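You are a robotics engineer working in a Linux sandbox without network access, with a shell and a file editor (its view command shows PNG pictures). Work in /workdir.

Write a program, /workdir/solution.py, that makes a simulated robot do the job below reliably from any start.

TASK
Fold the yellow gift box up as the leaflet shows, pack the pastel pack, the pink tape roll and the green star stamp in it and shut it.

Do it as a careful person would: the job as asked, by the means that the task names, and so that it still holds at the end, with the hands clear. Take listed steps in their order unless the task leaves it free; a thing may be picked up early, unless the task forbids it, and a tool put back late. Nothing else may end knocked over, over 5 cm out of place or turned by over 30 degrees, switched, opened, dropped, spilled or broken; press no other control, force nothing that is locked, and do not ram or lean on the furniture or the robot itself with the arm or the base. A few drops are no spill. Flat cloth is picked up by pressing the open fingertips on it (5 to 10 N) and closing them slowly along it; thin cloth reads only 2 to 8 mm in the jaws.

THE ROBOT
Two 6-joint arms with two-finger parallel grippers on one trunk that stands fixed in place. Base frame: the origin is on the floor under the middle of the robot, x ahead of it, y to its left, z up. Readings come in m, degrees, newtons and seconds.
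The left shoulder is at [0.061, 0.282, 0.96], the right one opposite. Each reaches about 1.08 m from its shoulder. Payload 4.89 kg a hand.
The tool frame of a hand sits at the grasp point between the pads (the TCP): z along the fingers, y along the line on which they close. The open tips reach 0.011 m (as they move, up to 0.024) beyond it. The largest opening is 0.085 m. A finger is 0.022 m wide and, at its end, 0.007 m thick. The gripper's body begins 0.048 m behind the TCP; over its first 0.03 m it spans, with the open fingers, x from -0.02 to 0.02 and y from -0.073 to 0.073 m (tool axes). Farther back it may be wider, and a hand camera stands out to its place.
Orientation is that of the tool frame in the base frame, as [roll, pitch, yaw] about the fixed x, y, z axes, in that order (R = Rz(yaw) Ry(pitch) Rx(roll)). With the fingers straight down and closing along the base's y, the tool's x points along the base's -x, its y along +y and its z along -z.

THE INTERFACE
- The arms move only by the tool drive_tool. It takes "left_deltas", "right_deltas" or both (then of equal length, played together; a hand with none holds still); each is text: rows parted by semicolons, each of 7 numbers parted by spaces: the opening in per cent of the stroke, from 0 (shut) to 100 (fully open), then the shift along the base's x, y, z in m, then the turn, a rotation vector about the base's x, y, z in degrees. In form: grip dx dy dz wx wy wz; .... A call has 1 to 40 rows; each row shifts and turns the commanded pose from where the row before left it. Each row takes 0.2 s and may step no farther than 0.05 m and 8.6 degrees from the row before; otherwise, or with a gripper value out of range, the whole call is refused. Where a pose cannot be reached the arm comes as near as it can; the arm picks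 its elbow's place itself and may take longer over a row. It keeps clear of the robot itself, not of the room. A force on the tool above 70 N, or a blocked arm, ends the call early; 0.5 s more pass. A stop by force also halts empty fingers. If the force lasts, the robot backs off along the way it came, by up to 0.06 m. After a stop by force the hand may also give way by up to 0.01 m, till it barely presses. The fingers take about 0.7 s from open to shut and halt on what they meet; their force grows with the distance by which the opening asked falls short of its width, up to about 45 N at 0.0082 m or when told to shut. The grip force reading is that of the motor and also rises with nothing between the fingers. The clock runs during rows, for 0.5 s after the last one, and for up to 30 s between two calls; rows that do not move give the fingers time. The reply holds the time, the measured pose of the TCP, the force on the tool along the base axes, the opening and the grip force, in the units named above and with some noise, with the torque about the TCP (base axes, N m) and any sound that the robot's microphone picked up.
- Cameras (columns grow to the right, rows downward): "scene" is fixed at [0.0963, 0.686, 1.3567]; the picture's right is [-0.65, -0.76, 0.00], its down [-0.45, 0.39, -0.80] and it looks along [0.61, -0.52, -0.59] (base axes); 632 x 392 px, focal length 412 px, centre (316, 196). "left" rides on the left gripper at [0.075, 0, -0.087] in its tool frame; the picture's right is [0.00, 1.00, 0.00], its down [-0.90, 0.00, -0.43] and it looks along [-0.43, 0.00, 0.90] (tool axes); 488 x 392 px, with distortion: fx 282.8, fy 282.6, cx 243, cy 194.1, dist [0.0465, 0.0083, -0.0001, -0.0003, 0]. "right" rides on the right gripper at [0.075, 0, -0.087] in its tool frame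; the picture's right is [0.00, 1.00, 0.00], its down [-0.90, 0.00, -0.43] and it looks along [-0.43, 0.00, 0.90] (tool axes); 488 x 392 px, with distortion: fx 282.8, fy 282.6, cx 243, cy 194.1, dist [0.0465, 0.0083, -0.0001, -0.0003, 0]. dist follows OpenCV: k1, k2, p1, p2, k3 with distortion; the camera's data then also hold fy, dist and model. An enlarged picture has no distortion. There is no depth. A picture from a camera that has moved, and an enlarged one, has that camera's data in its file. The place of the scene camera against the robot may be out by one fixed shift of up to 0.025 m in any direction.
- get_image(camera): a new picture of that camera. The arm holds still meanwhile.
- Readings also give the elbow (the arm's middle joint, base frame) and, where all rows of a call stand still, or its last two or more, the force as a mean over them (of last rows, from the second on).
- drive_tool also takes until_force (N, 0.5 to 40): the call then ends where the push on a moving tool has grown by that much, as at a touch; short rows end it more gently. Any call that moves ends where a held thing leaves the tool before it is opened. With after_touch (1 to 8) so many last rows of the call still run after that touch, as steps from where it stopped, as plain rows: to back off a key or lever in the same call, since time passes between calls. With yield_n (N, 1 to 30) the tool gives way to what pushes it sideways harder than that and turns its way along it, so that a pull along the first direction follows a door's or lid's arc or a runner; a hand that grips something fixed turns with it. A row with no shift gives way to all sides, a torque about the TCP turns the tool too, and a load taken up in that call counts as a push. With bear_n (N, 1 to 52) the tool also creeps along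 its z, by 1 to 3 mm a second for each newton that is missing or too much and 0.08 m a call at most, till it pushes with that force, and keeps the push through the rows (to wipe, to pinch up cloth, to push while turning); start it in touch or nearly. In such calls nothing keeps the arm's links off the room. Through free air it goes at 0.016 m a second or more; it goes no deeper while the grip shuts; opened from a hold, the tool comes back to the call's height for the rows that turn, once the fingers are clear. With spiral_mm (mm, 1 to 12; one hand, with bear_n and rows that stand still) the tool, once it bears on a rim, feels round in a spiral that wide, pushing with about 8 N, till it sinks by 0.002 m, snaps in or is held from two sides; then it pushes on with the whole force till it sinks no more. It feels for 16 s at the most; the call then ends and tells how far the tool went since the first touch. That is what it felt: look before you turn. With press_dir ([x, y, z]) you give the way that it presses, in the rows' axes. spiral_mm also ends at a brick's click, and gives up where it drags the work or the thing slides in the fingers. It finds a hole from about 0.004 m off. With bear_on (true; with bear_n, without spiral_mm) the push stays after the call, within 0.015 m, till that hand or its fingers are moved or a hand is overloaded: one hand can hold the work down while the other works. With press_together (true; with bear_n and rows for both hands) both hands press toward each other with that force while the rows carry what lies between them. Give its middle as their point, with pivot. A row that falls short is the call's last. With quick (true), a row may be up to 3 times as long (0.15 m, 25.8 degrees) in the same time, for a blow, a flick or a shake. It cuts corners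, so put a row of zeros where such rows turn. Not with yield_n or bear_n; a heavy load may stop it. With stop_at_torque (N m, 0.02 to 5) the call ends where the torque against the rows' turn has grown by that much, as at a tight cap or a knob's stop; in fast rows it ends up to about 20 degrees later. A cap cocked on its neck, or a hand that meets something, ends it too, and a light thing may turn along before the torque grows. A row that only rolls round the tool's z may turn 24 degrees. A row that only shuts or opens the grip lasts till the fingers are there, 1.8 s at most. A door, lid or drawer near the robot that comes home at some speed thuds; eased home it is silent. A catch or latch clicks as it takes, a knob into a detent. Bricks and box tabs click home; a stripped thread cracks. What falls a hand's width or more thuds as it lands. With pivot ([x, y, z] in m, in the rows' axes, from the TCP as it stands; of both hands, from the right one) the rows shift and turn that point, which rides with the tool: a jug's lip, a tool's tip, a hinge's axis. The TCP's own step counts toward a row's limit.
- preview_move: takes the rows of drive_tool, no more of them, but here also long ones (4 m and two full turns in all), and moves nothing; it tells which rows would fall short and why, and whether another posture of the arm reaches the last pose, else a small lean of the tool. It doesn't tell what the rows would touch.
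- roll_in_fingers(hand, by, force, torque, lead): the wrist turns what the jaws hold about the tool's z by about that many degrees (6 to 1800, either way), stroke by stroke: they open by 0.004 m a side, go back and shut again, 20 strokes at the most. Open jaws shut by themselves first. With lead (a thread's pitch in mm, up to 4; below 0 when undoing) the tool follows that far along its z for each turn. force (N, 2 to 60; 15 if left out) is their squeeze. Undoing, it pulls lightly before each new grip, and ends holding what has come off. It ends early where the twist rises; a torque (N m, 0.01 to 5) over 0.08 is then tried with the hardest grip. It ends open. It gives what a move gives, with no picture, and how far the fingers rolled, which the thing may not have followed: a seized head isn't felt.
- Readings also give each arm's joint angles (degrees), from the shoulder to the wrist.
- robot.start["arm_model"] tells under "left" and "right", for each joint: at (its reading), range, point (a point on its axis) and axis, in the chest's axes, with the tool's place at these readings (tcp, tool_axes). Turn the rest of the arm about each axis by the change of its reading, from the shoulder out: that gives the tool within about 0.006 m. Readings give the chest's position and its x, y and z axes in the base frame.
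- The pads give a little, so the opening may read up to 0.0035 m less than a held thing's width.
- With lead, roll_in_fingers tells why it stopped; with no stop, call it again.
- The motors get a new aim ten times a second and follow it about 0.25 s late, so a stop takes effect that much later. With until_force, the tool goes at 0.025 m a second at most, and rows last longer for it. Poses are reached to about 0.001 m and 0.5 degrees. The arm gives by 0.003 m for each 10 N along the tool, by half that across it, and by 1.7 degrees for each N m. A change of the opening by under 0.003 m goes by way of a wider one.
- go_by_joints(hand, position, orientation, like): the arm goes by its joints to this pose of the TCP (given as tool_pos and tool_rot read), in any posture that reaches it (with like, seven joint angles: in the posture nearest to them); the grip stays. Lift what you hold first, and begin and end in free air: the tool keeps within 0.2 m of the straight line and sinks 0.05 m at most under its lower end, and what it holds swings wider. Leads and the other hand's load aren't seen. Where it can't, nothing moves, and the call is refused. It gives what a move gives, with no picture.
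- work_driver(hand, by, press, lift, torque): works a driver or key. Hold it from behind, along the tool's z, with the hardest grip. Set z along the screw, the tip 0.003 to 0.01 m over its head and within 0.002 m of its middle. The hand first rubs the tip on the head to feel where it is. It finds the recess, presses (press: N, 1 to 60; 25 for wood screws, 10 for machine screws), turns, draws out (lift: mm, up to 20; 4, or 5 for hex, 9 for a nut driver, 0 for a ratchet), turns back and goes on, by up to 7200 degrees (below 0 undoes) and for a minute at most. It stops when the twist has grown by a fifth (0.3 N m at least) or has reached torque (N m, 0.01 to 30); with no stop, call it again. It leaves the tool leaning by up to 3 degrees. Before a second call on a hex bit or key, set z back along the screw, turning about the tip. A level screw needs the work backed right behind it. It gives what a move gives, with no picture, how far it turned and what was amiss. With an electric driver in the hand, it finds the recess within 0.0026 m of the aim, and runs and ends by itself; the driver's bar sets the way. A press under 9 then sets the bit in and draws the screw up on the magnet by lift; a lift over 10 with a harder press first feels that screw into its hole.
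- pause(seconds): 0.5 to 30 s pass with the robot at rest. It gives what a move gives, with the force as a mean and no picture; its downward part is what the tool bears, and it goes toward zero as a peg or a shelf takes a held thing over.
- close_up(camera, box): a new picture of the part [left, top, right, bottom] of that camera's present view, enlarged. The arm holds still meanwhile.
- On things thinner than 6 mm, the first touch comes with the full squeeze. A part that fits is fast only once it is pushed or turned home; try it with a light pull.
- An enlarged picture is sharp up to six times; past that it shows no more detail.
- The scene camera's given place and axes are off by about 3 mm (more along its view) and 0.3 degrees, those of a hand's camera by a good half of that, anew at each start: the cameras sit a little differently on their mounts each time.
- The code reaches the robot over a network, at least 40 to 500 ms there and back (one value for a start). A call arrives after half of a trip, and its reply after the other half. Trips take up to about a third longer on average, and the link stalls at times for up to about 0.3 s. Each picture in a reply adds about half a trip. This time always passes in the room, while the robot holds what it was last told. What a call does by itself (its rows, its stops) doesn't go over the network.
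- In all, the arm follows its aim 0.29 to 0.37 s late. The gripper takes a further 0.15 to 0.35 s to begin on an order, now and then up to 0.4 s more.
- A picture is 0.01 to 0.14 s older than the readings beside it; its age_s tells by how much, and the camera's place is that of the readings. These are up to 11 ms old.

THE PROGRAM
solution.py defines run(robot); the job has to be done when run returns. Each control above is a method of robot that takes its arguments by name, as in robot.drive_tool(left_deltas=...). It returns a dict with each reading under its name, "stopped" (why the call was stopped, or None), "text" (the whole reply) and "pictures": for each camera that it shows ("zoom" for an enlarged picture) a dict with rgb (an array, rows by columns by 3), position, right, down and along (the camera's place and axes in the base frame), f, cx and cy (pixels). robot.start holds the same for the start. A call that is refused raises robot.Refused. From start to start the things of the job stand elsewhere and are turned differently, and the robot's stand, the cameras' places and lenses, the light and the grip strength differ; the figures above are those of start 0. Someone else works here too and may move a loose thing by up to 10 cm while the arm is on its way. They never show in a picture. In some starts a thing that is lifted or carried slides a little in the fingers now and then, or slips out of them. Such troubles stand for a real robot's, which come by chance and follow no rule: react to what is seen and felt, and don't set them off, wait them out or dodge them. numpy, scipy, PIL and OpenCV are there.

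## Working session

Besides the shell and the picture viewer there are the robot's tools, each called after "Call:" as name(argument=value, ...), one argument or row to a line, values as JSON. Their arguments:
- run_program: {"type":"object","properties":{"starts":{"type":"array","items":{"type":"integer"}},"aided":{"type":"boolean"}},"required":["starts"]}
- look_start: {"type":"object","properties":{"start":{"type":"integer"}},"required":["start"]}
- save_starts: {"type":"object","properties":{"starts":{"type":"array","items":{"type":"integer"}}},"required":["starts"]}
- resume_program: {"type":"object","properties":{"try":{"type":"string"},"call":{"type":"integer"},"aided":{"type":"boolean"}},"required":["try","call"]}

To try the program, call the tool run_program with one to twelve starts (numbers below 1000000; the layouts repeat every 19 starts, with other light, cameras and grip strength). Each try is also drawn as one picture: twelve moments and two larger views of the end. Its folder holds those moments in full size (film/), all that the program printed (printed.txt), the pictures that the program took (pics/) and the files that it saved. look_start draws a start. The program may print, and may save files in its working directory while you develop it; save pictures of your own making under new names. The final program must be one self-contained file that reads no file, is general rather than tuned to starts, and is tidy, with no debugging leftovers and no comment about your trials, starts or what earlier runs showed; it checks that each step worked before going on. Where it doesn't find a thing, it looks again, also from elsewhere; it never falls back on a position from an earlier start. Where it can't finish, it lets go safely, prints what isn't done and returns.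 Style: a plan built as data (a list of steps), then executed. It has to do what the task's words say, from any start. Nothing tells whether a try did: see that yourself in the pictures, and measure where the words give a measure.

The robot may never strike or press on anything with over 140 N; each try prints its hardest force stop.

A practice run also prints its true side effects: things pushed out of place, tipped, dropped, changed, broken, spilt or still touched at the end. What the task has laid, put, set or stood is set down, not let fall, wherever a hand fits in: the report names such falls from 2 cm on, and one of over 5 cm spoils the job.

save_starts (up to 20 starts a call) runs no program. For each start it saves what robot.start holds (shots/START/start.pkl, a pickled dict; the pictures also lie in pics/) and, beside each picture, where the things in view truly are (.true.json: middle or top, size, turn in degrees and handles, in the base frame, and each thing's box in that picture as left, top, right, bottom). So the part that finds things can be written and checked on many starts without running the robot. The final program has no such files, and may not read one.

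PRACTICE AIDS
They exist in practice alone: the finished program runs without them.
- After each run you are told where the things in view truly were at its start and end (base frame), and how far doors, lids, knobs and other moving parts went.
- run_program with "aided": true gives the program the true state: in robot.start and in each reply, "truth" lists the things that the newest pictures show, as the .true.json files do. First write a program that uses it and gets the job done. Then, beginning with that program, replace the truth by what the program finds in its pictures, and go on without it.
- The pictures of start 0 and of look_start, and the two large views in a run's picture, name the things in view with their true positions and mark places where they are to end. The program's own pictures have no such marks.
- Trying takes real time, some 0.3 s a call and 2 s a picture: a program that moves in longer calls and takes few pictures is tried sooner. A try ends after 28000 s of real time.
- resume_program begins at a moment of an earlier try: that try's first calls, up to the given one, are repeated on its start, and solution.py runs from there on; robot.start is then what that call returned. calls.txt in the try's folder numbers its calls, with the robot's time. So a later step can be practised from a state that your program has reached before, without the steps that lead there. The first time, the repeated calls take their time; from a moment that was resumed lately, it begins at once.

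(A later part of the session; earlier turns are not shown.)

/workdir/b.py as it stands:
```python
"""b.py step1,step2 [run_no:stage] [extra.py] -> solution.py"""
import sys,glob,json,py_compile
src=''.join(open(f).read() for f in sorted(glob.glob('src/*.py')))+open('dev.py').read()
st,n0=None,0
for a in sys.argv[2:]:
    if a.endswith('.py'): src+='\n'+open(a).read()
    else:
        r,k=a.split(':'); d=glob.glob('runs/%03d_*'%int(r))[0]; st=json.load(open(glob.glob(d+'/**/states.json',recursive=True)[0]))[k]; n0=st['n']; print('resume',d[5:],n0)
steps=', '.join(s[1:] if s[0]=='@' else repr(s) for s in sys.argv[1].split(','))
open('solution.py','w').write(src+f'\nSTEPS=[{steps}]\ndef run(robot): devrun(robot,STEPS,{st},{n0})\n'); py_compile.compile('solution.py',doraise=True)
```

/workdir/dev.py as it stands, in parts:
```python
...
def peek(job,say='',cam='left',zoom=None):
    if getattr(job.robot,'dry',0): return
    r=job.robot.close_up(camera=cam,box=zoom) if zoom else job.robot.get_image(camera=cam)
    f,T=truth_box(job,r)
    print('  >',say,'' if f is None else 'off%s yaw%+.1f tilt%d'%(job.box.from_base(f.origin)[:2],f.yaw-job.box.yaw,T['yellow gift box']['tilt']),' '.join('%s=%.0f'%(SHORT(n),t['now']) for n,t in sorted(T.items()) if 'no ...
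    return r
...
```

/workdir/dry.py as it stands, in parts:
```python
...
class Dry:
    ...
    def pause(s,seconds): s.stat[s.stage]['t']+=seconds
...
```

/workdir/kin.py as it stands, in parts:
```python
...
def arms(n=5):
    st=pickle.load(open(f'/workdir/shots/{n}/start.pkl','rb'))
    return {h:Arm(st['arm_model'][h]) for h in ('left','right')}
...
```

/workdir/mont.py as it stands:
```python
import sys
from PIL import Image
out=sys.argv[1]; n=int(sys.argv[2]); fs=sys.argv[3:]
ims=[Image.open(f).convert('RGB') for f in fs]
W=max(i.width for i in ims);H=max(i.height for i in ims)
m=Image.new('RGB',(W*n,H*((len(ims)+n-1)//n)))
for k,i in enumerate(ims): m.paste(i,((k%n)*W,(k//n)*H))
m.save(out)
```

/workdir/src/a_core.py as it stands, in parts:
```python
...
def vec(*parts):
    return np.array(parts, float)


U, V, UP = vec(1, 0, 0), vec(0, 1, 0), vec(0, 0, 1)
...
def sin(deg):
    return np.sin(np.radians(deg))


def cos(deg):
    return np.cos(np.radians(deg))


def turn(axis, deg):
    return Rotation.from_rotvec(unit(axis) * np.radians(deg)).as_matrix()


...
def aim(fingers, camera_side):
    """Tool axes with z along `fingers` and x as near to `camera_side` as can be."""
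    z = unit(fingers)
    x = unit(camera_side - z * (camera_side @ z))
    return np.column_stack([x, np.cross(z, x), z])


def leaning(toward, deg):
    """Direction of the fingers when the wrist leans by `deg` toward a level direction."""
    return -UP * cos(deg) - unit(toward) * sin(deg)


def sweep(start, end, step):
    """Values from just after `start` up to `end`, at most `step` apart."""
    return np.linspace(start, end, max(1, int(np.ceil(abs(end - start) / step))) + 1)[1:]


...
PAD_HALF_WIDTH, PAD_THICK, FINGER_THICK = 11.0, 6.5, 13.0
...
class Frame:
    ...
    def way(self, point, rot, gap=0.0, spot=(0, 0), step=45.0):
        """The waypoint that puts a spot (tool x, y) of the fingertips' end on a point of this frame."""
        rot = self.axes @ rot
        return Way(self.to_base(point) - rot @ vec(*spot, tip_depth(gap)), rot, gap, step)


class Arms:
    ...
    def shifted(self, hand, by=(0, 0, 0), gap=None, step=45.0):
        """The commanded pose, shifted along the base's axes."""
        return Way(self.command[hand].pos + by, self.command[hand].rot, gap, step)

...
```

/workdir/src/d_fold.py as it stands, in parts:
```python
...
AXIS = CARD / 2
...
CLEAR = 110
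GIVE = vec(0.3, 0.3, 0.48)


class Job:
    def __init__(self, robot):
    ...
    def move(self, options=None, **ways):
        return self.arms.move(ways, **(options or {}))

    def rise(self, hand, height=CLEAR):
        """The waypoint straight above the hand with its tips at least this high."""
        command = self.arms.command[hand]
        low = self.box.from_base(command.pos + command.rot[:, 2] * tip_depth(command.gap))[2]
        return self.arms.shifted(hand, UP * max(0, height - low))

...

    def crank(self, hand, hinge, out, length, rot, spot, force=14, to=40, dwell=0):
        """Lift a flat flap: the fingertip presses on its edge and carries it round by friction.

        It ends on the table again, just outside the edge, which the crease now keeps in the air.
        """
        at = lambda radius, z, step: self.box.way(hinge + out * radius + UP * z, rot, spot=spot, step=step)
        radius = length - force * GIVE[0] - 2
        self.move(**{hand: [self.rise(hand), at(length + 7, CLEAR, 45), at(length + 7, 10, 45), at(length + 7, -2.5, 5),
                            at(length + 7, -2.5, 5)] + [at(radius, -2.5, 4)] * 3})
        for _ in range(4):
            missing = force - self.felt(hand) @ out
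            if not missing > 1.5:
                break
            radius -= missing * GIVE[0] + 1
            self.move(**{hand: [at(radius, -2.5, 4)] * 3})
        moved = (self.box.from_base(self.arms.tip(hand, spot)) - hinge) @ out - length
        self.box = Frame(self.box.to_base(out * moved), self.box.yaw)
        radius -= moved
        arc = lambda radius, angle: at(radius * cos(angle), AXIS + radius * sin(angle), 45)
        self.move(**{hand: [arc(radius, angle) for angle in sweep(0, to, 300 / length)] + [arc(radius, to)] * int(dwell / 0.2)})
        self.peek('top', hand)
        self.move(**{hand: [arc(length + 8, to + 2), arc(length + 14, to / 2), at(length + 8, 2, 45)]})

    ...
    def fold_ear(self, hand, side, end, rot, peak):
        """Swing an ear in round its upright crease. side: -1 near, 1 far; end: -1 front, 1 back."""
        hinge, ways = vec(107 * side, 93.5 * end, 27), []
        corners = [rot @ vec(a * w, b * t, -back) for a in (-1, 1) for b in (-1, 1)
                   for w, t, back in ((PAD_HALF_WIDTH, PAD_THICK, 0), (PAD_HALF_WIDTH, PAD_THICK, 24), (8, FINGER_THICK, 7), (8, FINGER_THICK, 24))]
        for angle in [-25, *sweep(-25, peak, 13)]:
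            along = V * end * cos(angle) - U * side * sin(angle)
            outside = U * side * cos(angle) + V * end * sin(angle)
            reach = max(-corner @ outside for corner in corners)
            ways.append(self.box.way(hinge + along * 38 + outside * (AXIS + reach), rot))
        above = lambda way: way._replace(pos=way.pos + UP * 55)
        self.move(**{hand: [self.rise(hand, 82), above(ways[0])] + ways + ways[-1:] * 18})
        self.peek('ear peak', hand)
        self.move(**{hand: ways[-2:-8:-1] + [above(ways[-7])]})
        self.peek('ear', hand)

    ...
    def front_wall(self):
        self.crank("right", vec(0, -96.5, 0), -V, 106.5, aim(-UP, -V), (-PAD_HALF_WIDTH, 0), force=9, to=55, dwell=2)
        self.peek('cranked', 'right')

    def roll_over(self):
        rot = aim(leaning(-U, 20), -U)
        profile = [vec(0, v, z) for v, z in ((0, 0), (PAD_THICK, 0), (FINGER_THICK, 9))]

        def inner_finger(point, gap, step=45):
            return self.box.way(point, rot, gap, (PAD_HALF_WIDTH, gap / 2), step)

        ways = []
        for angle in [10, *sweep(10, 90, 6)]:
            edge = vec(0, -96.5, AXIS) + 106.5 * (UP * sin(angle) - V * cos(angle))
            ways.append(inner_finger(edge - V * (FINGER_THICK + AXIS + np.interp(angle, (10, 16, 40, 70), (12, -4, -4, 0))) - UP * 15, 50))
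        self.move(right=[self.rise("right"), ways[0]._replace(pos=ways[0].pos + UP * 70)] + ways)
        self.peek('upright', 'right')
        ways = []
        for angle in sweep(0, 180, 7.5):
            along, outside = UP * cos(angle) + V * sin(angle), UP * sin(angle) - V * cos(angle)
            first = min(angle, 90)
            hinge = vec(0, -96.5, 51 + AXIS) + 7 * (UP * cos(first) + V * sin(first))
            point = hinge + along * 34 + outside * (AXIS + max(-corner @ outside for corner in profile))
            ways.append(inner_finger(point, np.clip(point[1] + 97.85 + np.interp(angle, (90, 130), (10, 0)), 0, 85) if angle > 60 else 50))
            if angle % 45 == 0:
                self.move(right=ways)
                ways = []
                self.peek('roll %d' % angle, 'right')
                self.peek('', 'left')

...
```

Call:
resume_program(
  try="015_start5",
  call=52,
  aided=true,
)

```text
start 5: the program ran to its end; ended at 198 s after 23 calls; force stops 0; side effects: gift box is still touched; gift box inner is still touched; picture: runs/016_start5/film.png
truly, at the start (base frame, m): yellow gift box middle [0.68, 0.185, 0.741], turned 0.0 degrees; pastel pack middle [0.695, -0.135, 0.754], turned 87.0 degrees; yellow gift box inside top [0.68, 0.187, 0.743], turned 0.0 degrees; pink tape roll middle [0.787, -0.13, 0.754], turned 81.0 degrees; green star stamp middle [0.843, -0.177, 0.755], turned 69.0 degrees; yellow gift box left side middle [0.553, 0.186, 0.741], turned to 0.0 degrees (shut 90.0, open 0.0); yellow gift box left back ear middle [0.553, 0.307, 0.741], turned to 0.0 degrees (shut 90.0, open 0.0); yellow gift box back wall middle [0.68, 0.308, 0.741], turned to -0.0 degrees (shut 90.0, open 0.0);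 wooden board middle [0.759, -0.145, 0.745], turned 81.0 degrees; yellow gift box left front ear middle [0.553, 0.063, 0.741], turned to -0.0 degrees (shut 90.0, open 0.0); yellow gift box front wall middle [0.68, 0.063, 0.741], turned to -0.0 degrees (shut 90.0, open 0.0); yellow gift box left lid wing middle [0.563, 0.428, 0.741], turned to 0.0 degrees (shut 90.0, open 0.0); yellow gift box lid middle [0.68, 0.425, 0.741], turned to 0.0 degrees (shut 90.0, open 0.0); yellow gift box right side middle [0.807, 0.185, 0.741], turned to 0.0 degrees (shut 90.0, open 0.0); yellow gift box right back ear middle [0.807, 0.307, 0.741], turned to 0.0 degrees (shut 90.0, open 0.0); yellow gift box wall top middle [0.68, 0.034, 0.741], turned to -0.0 degrees (shut 90.0, open 0.0)
truly, at the end (base frame, m): yellow gift box middle [0.633, 0.231, 0.741], turned 0.0 degrees; pastel pack middle [0.695, -0.135, 0.754], turned 87.0 degrees; yellow gift box inside top [0.633, 0.232, 0.743], turned 0.0 degrees; pink tape roll middle [0.787, -0.13, 0.754], turned 81.0 degrees; green star stamp middle [0.843, -0.177, 0.755], turned 69.0 degrees; yellow gift box inner wall middle [0.633, 0.128, 0.793], turned to 8.5 degrees (shut 90.0, open 0.0); yellow gift box wall top middle [0.634, 0.102, 0.781], turned to 99.2 degrees (shut 90.0, open 0.0); yellow gift box back wall middle [0.633, 0.353, 0.742], turned to 0.1 degrees (shut 90.0, open 0.0); yellow gift box front wall middle [0.634, 0.116, 0.76], turned to 47.1 degrees (shut 90.0, open 0.0); yellow gift box right back ear middle [0.71, 0.327, 0.771], turned to 83.3 degrees (shut 90.0, open 0.0); yellow gift box left back ear middle [0.556, 0.327, 0.771], turned to 83.2 degrees (shut 90.0, open 0.0); yellow gift box right front ear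 middle [0.709, 0.137, 0.771], turned to 89.7 degrees (shut 90.0, open 0.0); yellow gift box left front ear middle [0.558, 0.137, 0.771], turned to 89.3 degrees (shut 90.0, open 0.0); yellow gift box right side middle [0.738, 0.231, 0.767], turned to 82.2 degrees (shut 90.0, open 0.0); yellow gift box left side middle [0.528, 0.23, 0.767], turned to 82.4 degrees (shut 90.0, open 0.0); yellow gift box lid middle [0.633, 0.47, 0.742], turned to -0.2 degrees (shut 90.0, open 0.0)
truly, parts that move: yellow gift box left side turns from 90 (shut) to 0 (open) degrees: 0 at the start, 0 to 134.2 on the way, 82.4 at the end; yellow gift box left back ear turns from 90 (shut) to 0 (open) degrees: 0 at the start, -0.2 to 145 on the way, 83.2 at the end; yellow gift box back wall turns from 90 (shut) to 0 (open) degrees: -0 at the start, -0 to 0.3 on the way, 0.1 at the end; yellow gift box left front ear turns from 90 (shut) to 0 (open) degrees: -0 at the start, -0.2 to 140.9 on the way, 89.3 at the end; yellow gift box front wall turns from 90 (shut) to 0 (open) degrees: -0 at the start, -0 to 94.2 on the way, 47.1 at the end; yellow gift box left lid wing turns from 90 (shut) to 0 (open) degrees: 0 at the start, 0 to 0 on the way, 0 at the end; yellow gift box lid turns from 90 (shut) to 0 (open) degrees: 0 at the start, -0.3 to 0 on the way, -0.2 at the end; yellow gift box right side turns from 90 (shut) to 0 (open) degrees: 0 at the start, 0 to 134.7 on the way, 82.2 at the end
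== front_wall #52 rt0
#53 t151 r[2.3 -215.7 0.1] F[-5.3 -21.1 14.1] e[2.3 -6.1 2.6] w0.2
#54 t158 r[1.7 -165.9 82.2] F[0.6 -3.9 2. ] e[1.7 -1. -1.1] w0.2
  > top off[-0.2  0.7] yaw+0.0 tilt0 fw=34 iw=13 lbe=83 lfe=82 ls=74 rbe=83 rfe=84 rs=75 wt=28
#56 t160 r[1.8 -221.8 0.8] F[-0.2 -0.2 -0.2] e[1.8 0.1 -1.2] w0.2
  > cranked off[-0.2  0.7] yaw+0.0 tilt0 fw=12 iw=-0 wt=11
== roll_over #57 rt30
#58 t168 r[12. -136.6 94.6] F[-0.6 -0.8 0.6] e[1.6 -0.7 -1.9] w49.4
  > upright off[-0.2  0.7] yaw+0.0 tilt0 fw=74 iw=7 lfe=84 wt=23
#60 t171 r[12. -96.5 88.5] F[-1.8 -1.9 3.3] e[1.6 0.1 -0.8] w49.9
  > roll 45 off[-0.2  0.7] yaw+0.0 tilt0 fw=94 iw=10 lfe=106 rfe=106 wt=27
  >  off[-0.2  0.7] yaw+0.0 tilt0 
#63 t175 r[12.2 -80.4 59.1] F[1.5 0.9 5.6] e[2. 1.2 0.9] w55.9
  > roll 90 off[-0.2  0.7] yaw+0.0 tilt0 lfe=112 ls=78 rfe=112 rs=78 wt=57
  >  off[-0.2  0.7] yaw+0.0 tilt0 
#66 t178 r[12.9 -79.6 41.1] F[1.2 0.3 15.9] e[2.9 1.5 6.8] w44.0
  > roll 135 off[-0.2  0.7] yaw+0.0 tilt0 iw=12 lfe=110 ls=80 rfe=110 rs=80 wt=59
  >  off[-0.2  0.7] yaw+0.0 tilt0 
#69 t181 r[12.9 -90.6 29.6] F[2.8 1.6 14.6] e[3.5 2.2 4.9] w46.8
  > roll 180 off[-0.2  0.7] yaw+0.0 tilt0 fw=78 iw=14 lfe=94 ls=86 rfe=95 rs=86 wt=82
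  >  off[-0.2  0.7] yaw+0.0 tilt0 
== pinch #71 rt83
#72 t188 r[12.7 -91.8 28.9] F[3.8 0.1 11.1] e[3.3 1.1 4.2] w46.8
  > pinched off[-0.2  0.7] yaw+0.0 tilt0 iw=11 wt=87
#74 t196 r[12.7 -89.8 30.2] F[-2.3 -0.5 4.1] e[3. 2.8 6.1] w42.8
#75 t198 r[12.4 -91.4 57. ] F[-1.5 -0.8 9.7] e[2.3 1.4 -53.3] w33.8 stopped in row 2 (right hand): the held thing left the tool; the commanded pose is now the measured one
TROUBLE stopped in row 2 (right hand): the held thing left the tool; the commanded pose is now the measured one
```

```bash
cd /workdir && ls runs/016_start5/pics | grep png | tr '\n' ' '; python3 mont.py tmp/m.png 4 $(ls runs/016_start5/pics/*.png | tail -12)
```

```text
070_right.png 074_right.png 077_right.png 079_right.png 082_right.png 083_left.png 085_right.png 086_left.png 088_right.png 089_left.png 092_right.png 093_left.png 095_right.png 
```

View /workdir/tmp/m.png

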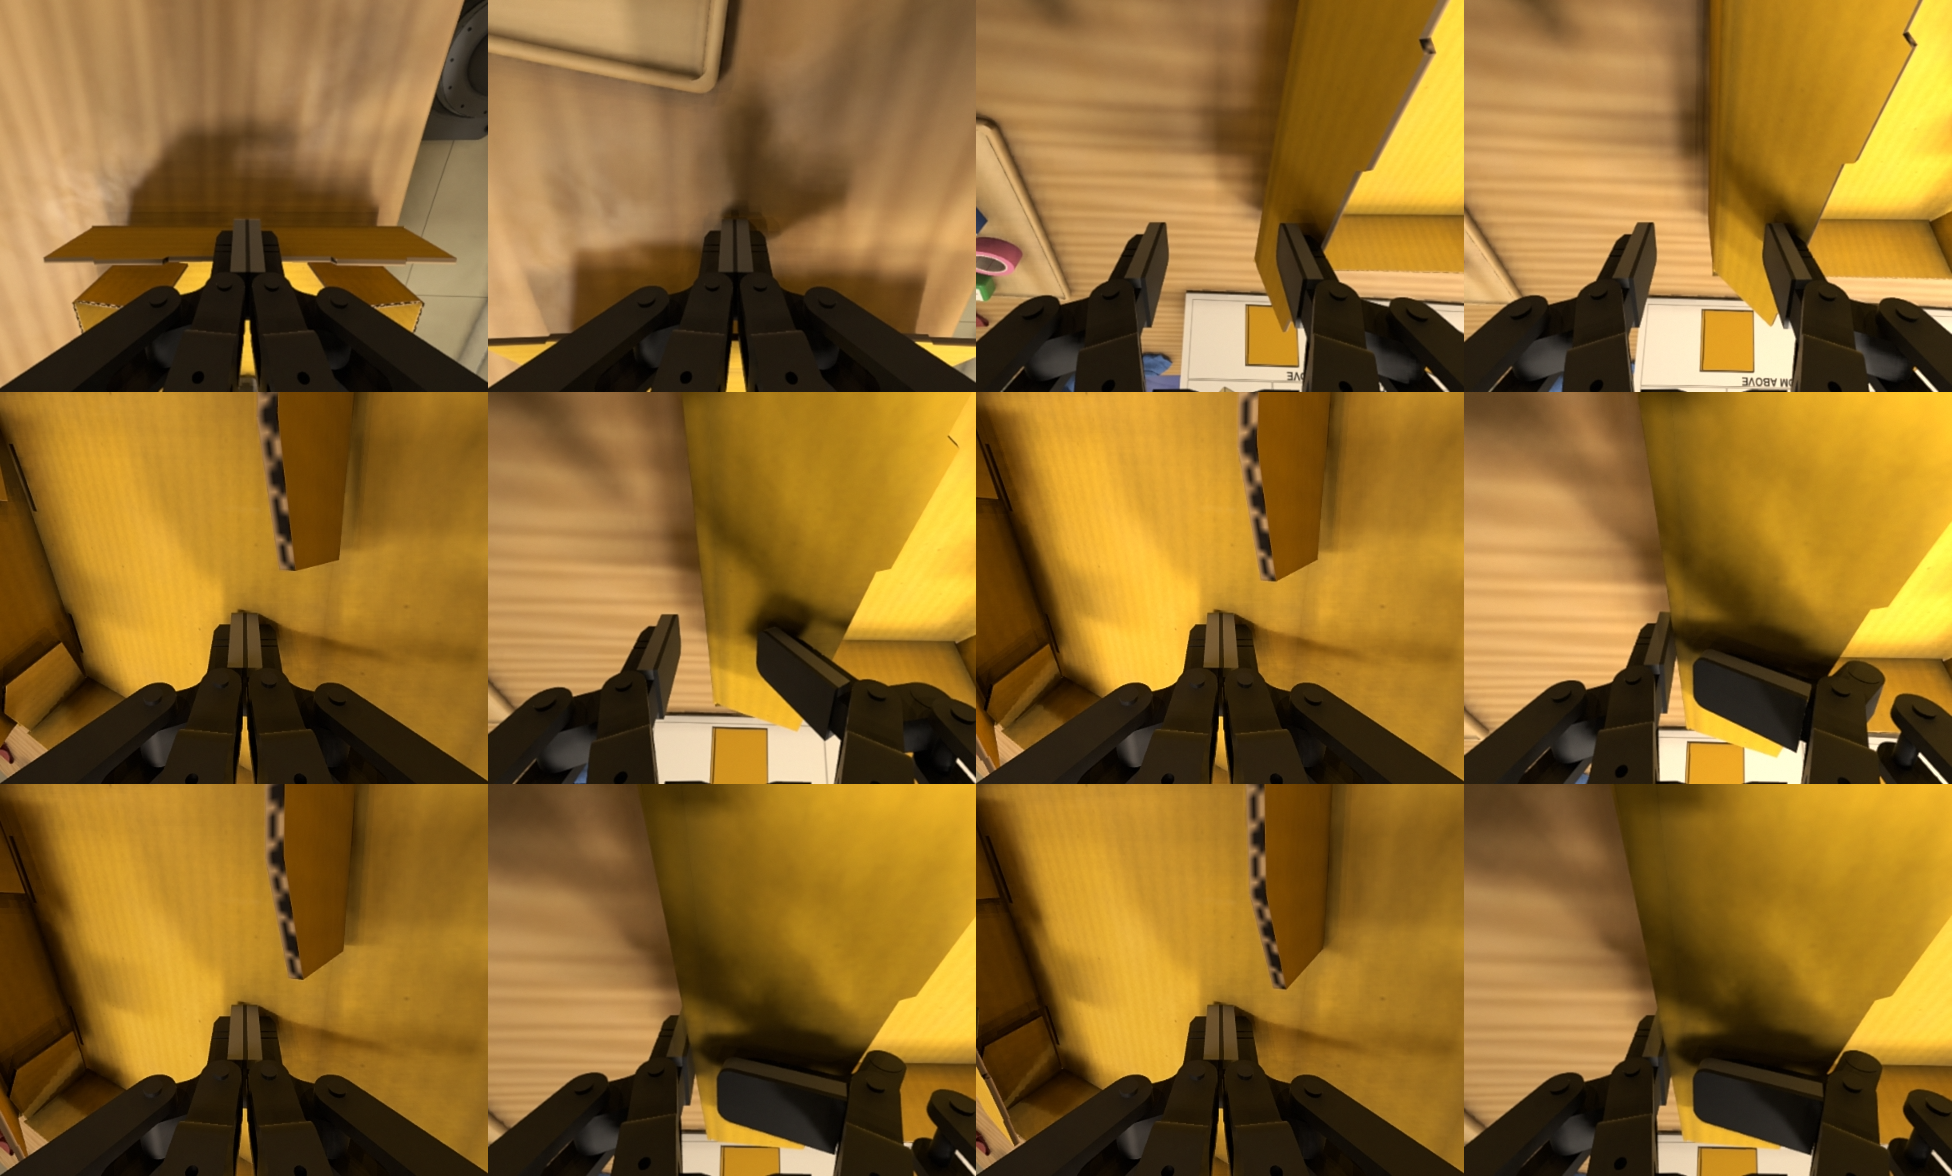

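```bash
cd /workdir
python3 - <<'E'
s=open('src/d_fold.py').read()
a=s.index('    def roll_over')
s=s[:a]+'''    def against(self, point, outside, rot, step=45):
        """The waypoint at which the shut fingers, with their end over `point`, touch a panel's outer face."""
        reach = max(-(rot @ corner) @ outside for corner in TIP_CORNERS)
        return self.box.way(point + outside * (AXIS + reach), rot, step=step)

    def crease_top(self):
        rot = aim(leaning(-U, 20), -U)
        ways = []
        for angle in [10, *sweep(10, 84, 7)]:
            edge = vec(0, -96.5, AXIS) + 106.5 * (UP * sin(angle) - V * cos(angle))
            ways.append(self.box.way(edge - V * (FINGER_THICK + np.interp(angle, (10, 17, 40, 70), (12, -4, -4, 0))) - UP * 14, rot))
        self.move(right=ways)
        self.peek('upright', 'right')
        ways = []
        for angle in sweep(0, 88, 8):
            wall = np.interp(angle, (40, 88), (93, 84))
            along, outside = UP * cos(angle) + V * sin(angle), UP * sin(angle) - V * cos(angle)
            hinge = vec(0, -96.5 - 51 * cos(wall), AXIS + 51 * sin(wall) + np.interp(angle, (40, 88), (0, 3)))
            ways.append(self.against(hinge + along * 42, outside, turn(U, angle / 4) @ rot))
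        self.move(right=ways)
        self.robot.pause(seconds=4)
        self.peek('creased', 'right')
        self.move(right=[self.arms.shifted("right", self.box.axes @ vec(0, -30, 45), step=15), self.arms.shifted("right", self.box.axes @ vec(0, -80, 70))])
        self.peek('free', 'right')

    def straddle(self, outer, tilt, gap, step=45):
        """The waypoint of the right hand, open across the front wall, with its outer fingertip at (v, z)."""
        return self.box.way(vec(0, *outer), turn(U, tilt) @ aim(leaning(-U, 20), -U), gap, (PAD_HALF_WIDTH, -gap / 2), step)

    def roll_over(self):
        wall = -98.5
        self.move(right=[self.straddle((-185, 100), 45, 85)] * 3 + [self.straddle((-145, 45), 45, 85, 20), self.straddle((-135, 36), 45, 85, 10), self.straddle((wall, 43), 45, 85, 8)])
        self.peek('up', 'right')
        for z, tilt, gap in ((43, 45, 68), (43, 45, 52), (42, 30, 52), (38, 16, 52), (28, 10, 48), (24, 5, 37), (20, 2, 26), (18, 0, 15)):
            self.move(right=[self.straddle((wall, z), tilt, gap, 4)] * 2)
            self.peek('roll', 'right')

    def pinch(self):
        self.move(right=[self.straddle((-98.2, 18), 0, 10)._replace(gap=0)] * 4)
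        self.peek('pinched', 'right')
        self.move(right=[self.arms.shifted("right", gap=30)] * 3)
        self.move(right=[self.rise("right")])
        self.peek('free', 'right')
'''
s=s.replace('''GIVE = vec(0.3, 0.3, 0.48)
''','''GIVE = vec(0.3, 0.3, 0.48)
TIP_CORNERS = [vec(a * x, b * y, -back) for a in (-1, 1) for b in (-1, 1) for x, y, back in (
    (PAD_HALF_WIDTH, PAD_THICK, 0), (PAD_HALF_WIDTH, PAD_THICK, 24), (8, FINGER_THICK, 7), (8, FINGER_THICK, 24))]
''')
a=s.index('        corners = [rot @'); b=s.index('        for angle in [-25')
s=s[:a]+s[b:]
s=s.replace('''            reach = max(-corner @ outside for corner in corners)
            ways.append(self.box.way(hinge + along * 38 + outside * (AXIS + reach), rot))''','''            ways.append(self.against(hinge + along * 38, outside, rot))''')
open('src/d_fold.py','w').write(s)
E
python3 b.py near_side,draw_near,far_side,back_ears,front_ears,front_wall,crease_top,roll_over,pinch && python3 dry.py | tail -4; sed -i 's/        ways = \[\]\n        for angle in \[10/XX/' src/d_fold.py; python3 b.py crease_top,roll_over,pinch 16:roll_over
```

```text
front_wall     162/33   161/34   162/73   160/45   156/61   165/55   165/53   157/57   162/22   156/59   160/80   (8, 8) w2 80 t 15
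crease_top      89/45    89/46    89/80    88/56    89/71    89/61    89/59    88/68    88/37    89/70    89/87   (8, 11) w2 67 t 16
roll_over       65/39    65/40    65/76    65/51    65/68    65/57    65/55    65/64    65/29    66/67    66/85   (8, 11) w2 55 t 20
pinch           70/36    70/38    70/75    70/49    70/66    70/55    70/52    70/63    70/26    71/65    71/83   (8, 11) w2 66 t 5
resume 016_start5 57
```

Call:
resume_program(
  try="016_start5",
  call=57,
  aided=true,
)

```text
start 5: the program ran to its end; ended at 207 s after 30 calls; force stops 0; side effects: gift box is still touched; picture: runs/017_start5/film.png
truly, at the start (base frame, m): yellow gift box middle [0.68, 0.185, 0.741], turned 0.0 degrees; pastel pack middle [0.695, -0.135, 0.754], turned 87.0 degrees; yellow gift box inside top [0.68, 0.187, 0.743], turned 0.0 degrees; pink tape roll middle [0.787, -0.13, 0.754], turned 81.0 degrees; green star stamp middle [0.843, -0.177, 0.755], turned 69.0 degrees; yellow gift box left side middle [0.553, 0.186, 0.741], turned to 0.0 degrees (shut 90.0, open 0.0); yellow gift box left back ear middle [0.553, 0.307, 0.741], turned to 0.0 degrees (shut 90.0, open 0.0); yellow gift box back wall middle [0.68, 0.308, 0.741], turned to -0.0 degrees (shut 90.0, open 0.0); wooden board middle [0.759, -0.145, 0.745], turned 81.0 degrees; yellow gift box left front ear middle [0.553, 0.063, 0.741], turned to -0.0 degrees (shut 90.0, open 0.0); yellow gift box front wall middle [0.68, 0.063, 0.741], turned to -0.0 degrees (shut 90.0, open 0.0); yellow gift box left lid wing middle [0.563, 0.428, 0.741], turned to 0.0 degrees (shut 90.0, open 0.0); yellow gift box lid middle [0.68, 0.425, 0.741], turned to 0.0 degrees (shut 90.0, open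 0.0); yellow gift box right side middle [0.807, 0.185, 0.741], turned to 0.0 degrees (shut 90.0, open 0.0); yellow gift box right back ear middle [0.807, 0.307, 0.741], turned to 0.0 degrees (shut 90.0, open 0.0); yellow gift box wall top middle [0.68, 0.034, 0.741], turned to -0.0 degrees (shut 90.0, open 0.0)
truly, at the end (base frame, m): yellow gift box middle [0.633, 0.23, 0.741], turned 0.0 degrees; pastel pack middle [0.695, -0.135, 0.754], turned 87.0 degrees; yellow gift box inside top [0.633, 0.232, 0.743], turned 0.0 degrees; pink tape roll middle [0.787, -0.13, 0.754], turned 81.0 degrees; green star stamp middle [0.843, -0.177, 0.755], turned 69.0 degrees; yellow gift box back wall middle [0.633, 0.352, 0.742], turned to 0.3 degrees (shut 90.0, open 0.0); yellow gift box right back ear middle [0.714, 0.327, 0.773], turned to 83.3 degrees (shut 90.0, open 0.0); yellow gift box left back ear middle [0.552, 0.326, 0.774], turned to 83.2 degrees (shut 90.0, open 0.0); yellow gift box right front ear middle [0.713, 0.134, 0.774], turned to 83.8 degrees (shut 90.0, open 0.0); yellow gift box left front ear middle [0.553, 0.132, 0.774], turned to 81.6 degrees (shut 90.0, open 0.0); yellow gift box right side middle [0.741, 0.23, 0.766], turned to 74.7 degrees (shut 90.0, open 0.0); yellow gift box left side middle [0.525, 0.23, 0.766], turned to 74.3 degrees (shut 90.0, open 0.0); yellow gift box front wall middle [0.633, 0.108, 0.741], turned to -0.0 degrees (shut 90.0, open 0.0); yellow gift box wall top middle [0.633, 0.079, 0.742], turned to 4.0 degrees (shut 90.0, open 0.0); yellow gift box inner wall middle [0.633, 0.05, 0.743], turned to -1.5 degrees (shut 90.0, open 0.0); yellow gift box lid middle [0.632, 0.469, 0.742], turned to -0.3 degrees (shut 90.0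, open 0.0)
truly, parts that move: yellow gift box left side turns from 90 (shut) to 0 (open) degrees: 0 at the start, 0 to 74.3 on the way, 74.3 at the end; yellow gift box left back ear turns from 90 (shut) to 0 (open) degrees: 0 at the start, 0 to 83.2 on the way, 83.2 at the end; yellow gift box back wall turns from 90 (shut) to 0 (open) degrees: -0 at the start, -0 to 0.3 on the way, 0.3 at the end; yellow gift box left front ear turns from 90 (shut) to 0 (open) degrees: -0 at the start, -0 to 81.6 on the way, 81.6 at the end; yellow gift box front wall turns from 90 (shut) to 0 (open) degrees: -0 at the start, -0 to -0 on the way, -0 at the end; yellow gift box left lid wing turns from 90 (shut) to 0 (open) degrees: 0 at the start, 0 to 0 on the way, 0 at the end; yellow gift box lid turns from 90 (shut) to 0 (open) degrees: 0 at the start, -0.3 to 0 on the way, -0.3 at the end; yellow gift box right side turns from 90 (shut) to 0 (open) degrees: 0 at the start, 0 to 74.7 on the way, 74.7 at the end
== crease_top #57 rt0
#58 t166 r[0.7 -120.5 91.4] F[-0.2 0.2 0.7] e[0.6 0.2 -1.9] w0.2
  > upright off[-0.2  0.7] yaw+0.0 tilt0 iw=-2 lbe=83 lfe=82 ls=74 rbe=83 rfe=84 rs=75 wt=4
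#60 t170 r[0.2 -60.4 62. ] F[-0.2 -0.4 1. ] e[0.2 -0.3 -1.7] w0.2
  > creased off[-0.2  0.7] yaw+0.0 tilt0 
#63 t177 r[1. -139.1 131.7] F[0. 0.2 0.1] e[1. 0.9 -2. ] w0.2
  > free off[-0.2  0.7] yaw+0.0 tilt0 
== roll_over #64 rt38
#65 t182 r[11.6 -71.1 74.4] F[-0.2 -0.2 0.8] e[1.2 0. -1.3] w85.0
  > up off[-0.2  0.7] yaw+0.0 tilt0 
#67 t184 r[11.5 -77.8 67.8] F[0.2 -0.3 0.1] e[1.1 -0.6 -2. ] w68.5
  > roll off[-0.2  0.7] yaw+0.0 tilt0 
#69 t186 r[10.9 -82.9 61.9] F[0.4 0.3 0.2] e[0.5 -0.1 -2.3] w52.4
  > roll off[-0.2  0.7] yaw+0.0 tilt0 
#71 t189 r[10.9 -77.7 57.3] F[0.5 0.3 -0.6] e[0.5 0.2 -1. ] w52.4
  > roll off[-0.2  0.7] yaw+0.0 tilt0 
#73 t191 r[11.5 -74.4 47. ] F[0.5 -0.6 -0.1] e[1.2 0.1 -1.9] w52.4
  > roll off[-0.2  0.7] yaw+0.0 tilt0 
#75 t193 r[10.9 -75.3 34.1] F[0.3 0.7 0.3] e[0.6 0.1 -1.9] w48.5
  > roll off[-0.2  0.7] yaw+0.0 tilt0 
#77 t195 r[10.5 -79.5 27.7] F[0.5 0.2 -0.2] e[0.1 0.9 -1.7] w37.1
  > roll off[-0.2  0.7] yaw+0.0 tilt0 
#79 t197 r[10.6 -85. 22.7] F[-0.1 0.3 0.1] e[0.3 0.5 -1.5] w26.6
  > roll off[-0.2  0.7] yaw+0.0 tilt0 
#81 t200 r[11.3 -90.6 19.9] F[0.7 0.3 0.3] e[0.9 0.4 -1.9] w15.2
  > roll off[-0.2  0.7] yaw+0.0 tilt0 
== pinch #82 rt92
#83 t202 r[11.3 -93.1 19.9] F[0.8 0.6 0.6] e[1. 0.1 -2.2] w0.0
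  > pinched off[-0.2  0.7] yaw+0.0 tilt0 
#85 t205 r[11. -92.9 20.3] F[-0.5 -0.2 -0.6] e[0.8 0.3 -2.2] w29.9
#86 t206 r[10.7 -91.5 107.6] F[0.1 0.2 1.1] e[0.5 1.7 -2.4] w29.9
  > free off[-0.2  0.7] yaw+0.0 tilt0
```

View /workdir/runs/017_start5/film.png

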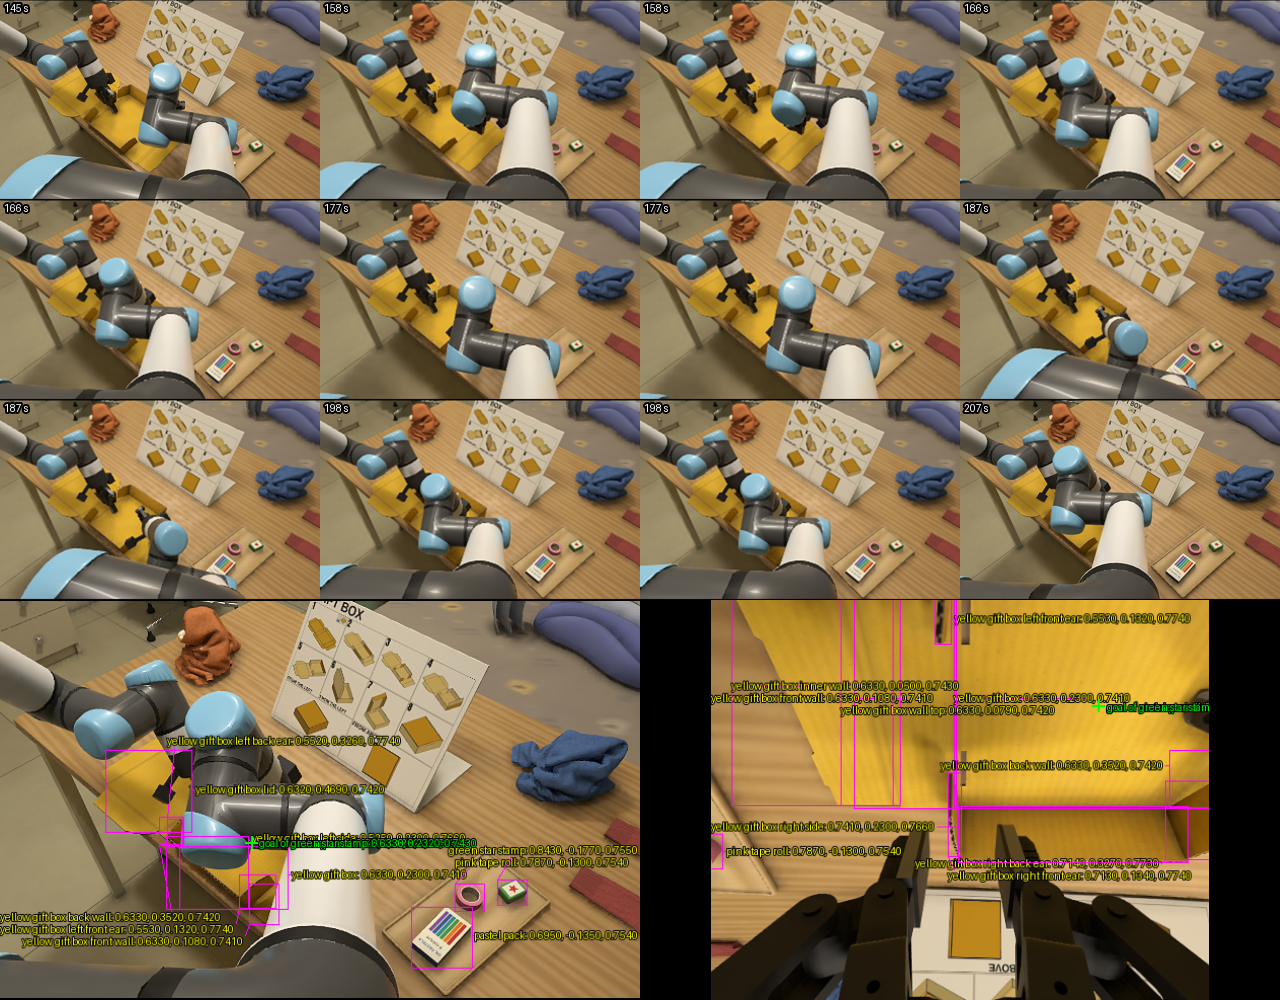

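```bash
cd /workdir && ls runs/017_start5/pics runs/017_start5/film | tr '\n' ' '; sed -n 50,62p runs/017_start5/calls.txt;  sed -n 50,62p runs/016_start5/calls.txt
```

```text
runs/017_start5/film: 00_145s.png 01_158s.png 02_158s.png 03_166s.png 04_166s.png 05_177s.png 06_177s.png 07_187s.png 08_187s.png 09_198s.png 10_198s.png 11_207s.png  runs/017_start5/pics: 078_right.json 078_right.png 081_right.json 081_right.png 084_right.json 084_right.png 087_right.json 087_right.png 089_right.json 089_right.png 091_right.json 091_right.png 093_right.json 093_right.png 096_right.json 096_right.png 098_right.json 098_right.png 100_right.json 100_right.png 102_right.json 102_right.png 105_right.json 105_right.png 107_right.json 107_right.png 109_right.json 109_right.png 112_right.json 112_right.png 50 142.4 s get_image
51 145.2 s drive_tool
52 145.6 s get_image
53 150.8 s drive_tool
54 157.6 s drive_tool
55 157.9 s get_image
56 160.0 s drive_tool
57 160.2 s get_image
58 165.9 s drive_tool
59 166.2 s get_image
60 169.6 s drive_tool
61 174.4 s pause
62 174.8 s get_image
50 142.4 s get_image
51 145.2 s drive_tool
52 145.6 s get_image
53 150.8 s drive_tool
54 157.8 s drive_tool
55 158.1 s get_image
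56 160.2 s drive_tool
57 160.6 s get_image
58 167.9 s drive_tool
59 168.3 s get_image
60 170.7 s drive_tool
61 171.0 s get_image
62 171.5 s get_image
```

```bash
cd /workdir && python3 - <<'E'
s=open('src/d_fold.py').read()
s=s.replace("force=14, to=40, dwell=0):","force=14, to=40, dwell=0, shorten=0):")
s=s.replace("[arc(radius, angle) for angle in sweep(0, to, 300 / length)] + [arc(radius, to)] * int(dwell / 0.2)","[arc(radius - shorten * angle / to, angle) for angle in [*sweep(0, to, 300 / length), *[to] * int(2 + dwell / 0.2)]]")
s=s.replace("force=9, to=55, dwell=2)","force=12, to=50, dwell=2, shorten=9)")
s=s.replace('''        for angle in [10, *sweep(10, 84, 7)]:
            edge = vec(0, -96.5, AXIS) + 106.5 * (UP * sin(angle) - V * cos(angle))
            ways.append(self.box.way(edge - V * (FINGER_THICK + np.interp(angle, (10, 17, 40, 70), (12, -4, -4, 0))) - UP * 14, rot))
''','''        for v, z, step in ((-226, 8, 45), (-205, 10, 6), (-190, 30, 6), (-165, 58, 12), (-140, 78, 12), (-118, 86, 12)):
            ways.append(self.box.way(vec(0, v, z), rot, step=step))
''')
open('src/d_fold.py','w').write(s)
E
python3 b.py front_wall,crease_top,roll_over,pinch 15:front_wall
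```

```text
resume 015_start5 52
```

Call:
resume_program(
  try="015_start5",
  call=52,
  aided=true,
)

```text
start 5: the program ran to its end; ended at 212 s after 35 calls; force stops 0; side effects: gift box is still touched; gift box front is still touched; gift box roll is still touched; gift box inner is still touched; picture: runs/018_start5/film.png
truly, at the start (base frame, m): yellow gift box middle [0.68, 0.185, 0.741], turned 0.0 degrees; pastel pack middle [0.695, -0.135, 0.754], turned 87.0 degrees; yellow gift box inside top [0.68, 0.187, 0.743], turned 0.0 degrees; pink tape roll middle [0.787, -0.13, 0.754], turned 81.0 degrees; green star stamp middle [0.843, -0.177, 0.755], turned 69.0 degrees; yellow gift box left side middle [0.553, 0.186, 0.741], turned to 0.0 degrees (shut 90.0, open 0.0); yellow gift box left back ear middle [0.553, 0.307, 0.741], turned to 0.0 degrees (shut 90.0, open 0.0); yellow gift box back wall middle [0.68, 0.308, 0.741], turned to -0.0 degrees (shut 90.0, open 0.0); wooden board middle [0.759, -0.145, 0.745], turned 81.0 degrees; yellow gift box left front ear middle [0.553, 0.063, 0.741], turned to -0.0 degrees (shut 90.0, open 0.0); yellow gift box front wall middle [0.68, 0.063, 0.741], turned to -0.0 degrees (shut 90.0, open 0.0); yellow gift box left lid wing middle [0.563, 0.428, 0.741], turned to 0.0 degrees (shut 90.0, open 0.0); yellow gift box lid middle [0.68, 0.425, 0.741], turned to 0.0 degrees (shut 90.0, open 0.0); yellow gift box right side middle [0.807, 0.185, 0.741], turned to 0.0 degrees (shut 90.0, open 0.0); yellow gift box right back ear middle [0.807, 0.307, 0.741], turned to 0.0 degrees (shut 90.0, open 0.0); yellow gift box wall top middle [0.68, 0.034, 0.741], turned to -0.0 degrees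 (shut 90.0, open 0.0)
truly, at the end (base frame, m): yellow gift box middle [0.631, 0.229, 0.77], turned -1.0 degrees; pastel pack middle [0.695, -0.135, 0.754], turned 87.0 degrees; yellow gift box inside top [0.632, 0.232, 0.771], turned -1.0 degrees; pink tape roll middle [0.787, -0.13, 0.754], turned 81.0 degrees; green star stamp middle [0.843, -0.177, 0.755], turned 69.0 degrees; yellow gift box inner wall middle [0.631, 0.142, 0.854], turned to 90.1 degrees (shut 90.0, open 0.0); yellow gift box wall top middle [0.63, 0.117, 0.85], turned to 20.3 degrees (shut 90.0, open 0.0); yellow gift box front wall middle [0.631, 0.127, 0.823], turned to 49.2 degrees (shut 90.0, open 0.0); yellow gift box back wall middle [0.633, 0.347, 0.741], turned to 17.7 degrees (shut 90.0, open 0.0); yellow gift box right front ear middle [0.708, 0.146, 0.829], turned to 83.0 degrees (shut 90.0, open 0.0); yellow gift box left back ear middle [0.554, 0.332, 0.77], turned to 83.0 degrees (shut 90.0, open 0.0); yellow gift box right back ear middle [0.711, 0.33, 0.77], turned to 83.1 degrees (shut 90.0, open 0.0); yellow gift box left front ear middle [0.553, 0.146, 0.829], turned to 81.6 degrees (shut 90.0, open 0.0); yellow gift box left side middle [0.525, 0.238, 0.794], turned to 79.7 degrees (shut 90.0, open 0.0); yellow gift box right side middle [0.738, 0.236, 0.794], turned to 79.1 degrees (shut 90.0, open 0.0); yellow gift box lid middle [0.634, 0.464, 0.741], turned to -0.2 degrees (shut 90.0, open 0.0)
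truly, parts that move: yellow gift box left side turns from 90 (shut) to 0 (open) degrees: 0 at the start, 0 to 84.4 on the way, 79.7 at the end; yellow gift box left back ear turns from 90 (shut) to 0 (open) degrees: 0 at the start, 0 to 83.2 on the way, 83 at the end; yellow gift box back wall turns from 90 (shut) to 0 (open) degrees: -0 at the start, -0 to 17.7 on the way, 17.7 at the end; yellow gift box left front ear turns from 90 (shut) to 0 (open) degrees: -0 at the start, -0 to 96.8 on the way, 81.6 at the end; yellow gift box front wall turns from 90 (shut) to 0 (open) degrees: -0 at the start, -0 to 83.6 on the way, 49.2 at the end; yellow gift box left lid wing turns from 90 (shut) to 0 (open) degrees: 0 at the start, 0 to 0 on the way, 0 at the end; yellow gift box lid turns from 90 (shut) to 0 (open) degrees: 0 at the start, -0.4 to 0 on the way, -0.2 at the end; yellow gift box right side turns from 90 (shut) to 0 (open) degrees: 0 at the start, 0 to 84.4 on the way, 79.1 at the end
== front_wall #52 rt0
#53 t151 r[2.3 -215.7 -0.1] F[-1.8 -23. 14. ] e[2.3 -6.8 2.4] w0.0
#54 t158 r[1. -165. 68.6] F[-0.2 0. 0.2] e[1. 0.5 -1.9] w0.0
  > top off[-0.2  1.7] yaw+0.0 tilt0 lbe=83 lfe=82 ls=74 rbe=83 rfe=84 rs=75 wt=11
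#56 t160 r[1.5 -221.9 1. ] F[0.1 0. -0.4] e[1.5 0.1 -1. ] w0.0
  > cranked off[-0.2  1.7] yaw+0.0 tilt0 
== crease_top #57 rt37
#58 t168 r[0.8 -118. 84.4] F[2.5 -1.9 1.4] e[0.8 -0. -1.6] w0.0
  > upright off[-0.2  2.7] yaw+0.3 tilt0 fw=40 iw=30 wt=48
#60 t172 r[1.3 -56.4 72. ] F[-0.5 4.5 15.3] e[1.2 3.3 8.1] w0.0
  > creased off[-0.2  2.7] yaw+0.3 tilt0 fw=82 iw=53 lfe=96 ls=78 rfe=96 rs=78 wt=37
#63 t180 r[0.9 -139.2 131.6] F[0. 0.6 0.3] e[0.9 0.8 -2.1] w0.0
  > free off[-0.2  2.7] yaw+0.3 tilt0 fw=45 iw=28 lfe=82 rfe=84 wt=23
== roll_over #64 rt80
#65 t184 r[11.2 -71.9 74.6] F[-1.5 -2.9 1.2] e[0.9 -0.7 -1.1] w85.0
  > up off[-0.2  2.7] yaw+0.3 tilt0 fw=83 lfe=88 rfe=88
#67 t186 r[10.9 -77.2 68.2] F[-1. -2.6 -0.6] e[0.6 0.1 -1.7] w69.0
  > roll off[-0.2  2.7] yaw+0.3 tilt0 
#69 t189 r[11. -86.4 63.5] F[0.5 -6.1 -0.1] e[1.3 -2.4 -1.7] w60.6
  > roll off[-0.2  2.7] yaw+0.3 tilt0 fw=75 iw=42 lfe=85 rfe=85
#71 t192 r[11. -79.6 57.7] F[-0.4 -4.4 -0.2] e[1.1 -1.1 -1.5] w57.9
  > roll off[-0.2  2.7] yaw+0.3 tilt0 fw=78 iw=49 wt=27
#73 t195 r[11. -74.4 51.8] F[-1.7 -2.4 6.8] e[0.8 0.4 2.2] w56.1
  > roll off[-0.2  2.7] yaw+0.3 tilt0 fw=83 iw=56 lfe=90 rfe=88 wt=30
#75 t198 r[11.1 -73.9 43.5] F[-0.7 -1.5 13.2] e[1. 1.8 6.6] w53.6
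  > roll off[-0.2  2.7] yaw+0.3 tilt0 iw=75 wt=21
#77 t200 r[11.4 -74.6 40.8] F[2.3 10.2 16.4] e[1.6 5.6 9.3] w51.5
  > roll off[-0.2  2.7] yaw+0.3 tilt0 iw=84 ls=80 wt=17
#79 t202 r[11.4 -75.8 38.5] F[2.1 17.4 18.4] e[1.8 9.4 11.3] w51.2
  > roll off[-0.2  1.7] yaw+0.0 tilt0 iw=89 rs=81
#81 t205 r[10.7 -79.6 34.5] F[2.7 22.5 15.7] e[1.3 10.8 9.5] w50.1
  > roll off[-0.2 -1.3] yaw+0.3 tilt0 iw=94 ls=82
== pinch #82 rt137
#83 t208 r[10. -82.4 30. ] F[1.8 24.1 7.8] e[0.5 10.4 5.2] w49.2
  > pinched off[-1.2 -3.3] yaw+0.0 tilt0 iw=98 ls=84 rs=84
#85 t210 r[10. -82.2 29.6] F[0.5 -1. 0.8] e[0.5 10.6 4.8] w48.7
#86 t212 r[8.4 -88.8 103.4] F[1.6 6.2 -12.7] e[-0.6 4.2 -9. ] w50.6
  > free off[-2.2 -0.3] yaw-0.5 tilt18 bw=18 fw=49 iw=90 lfe=82 ls=80 rfe=83 rs=79 wt=20
```

```bash
cd /workdir && python3 mont.py tmp/m.png 4 $(ls runs/018_start5/pics/*.png | tail -14 | head -12)
```

```text
(no output)
```

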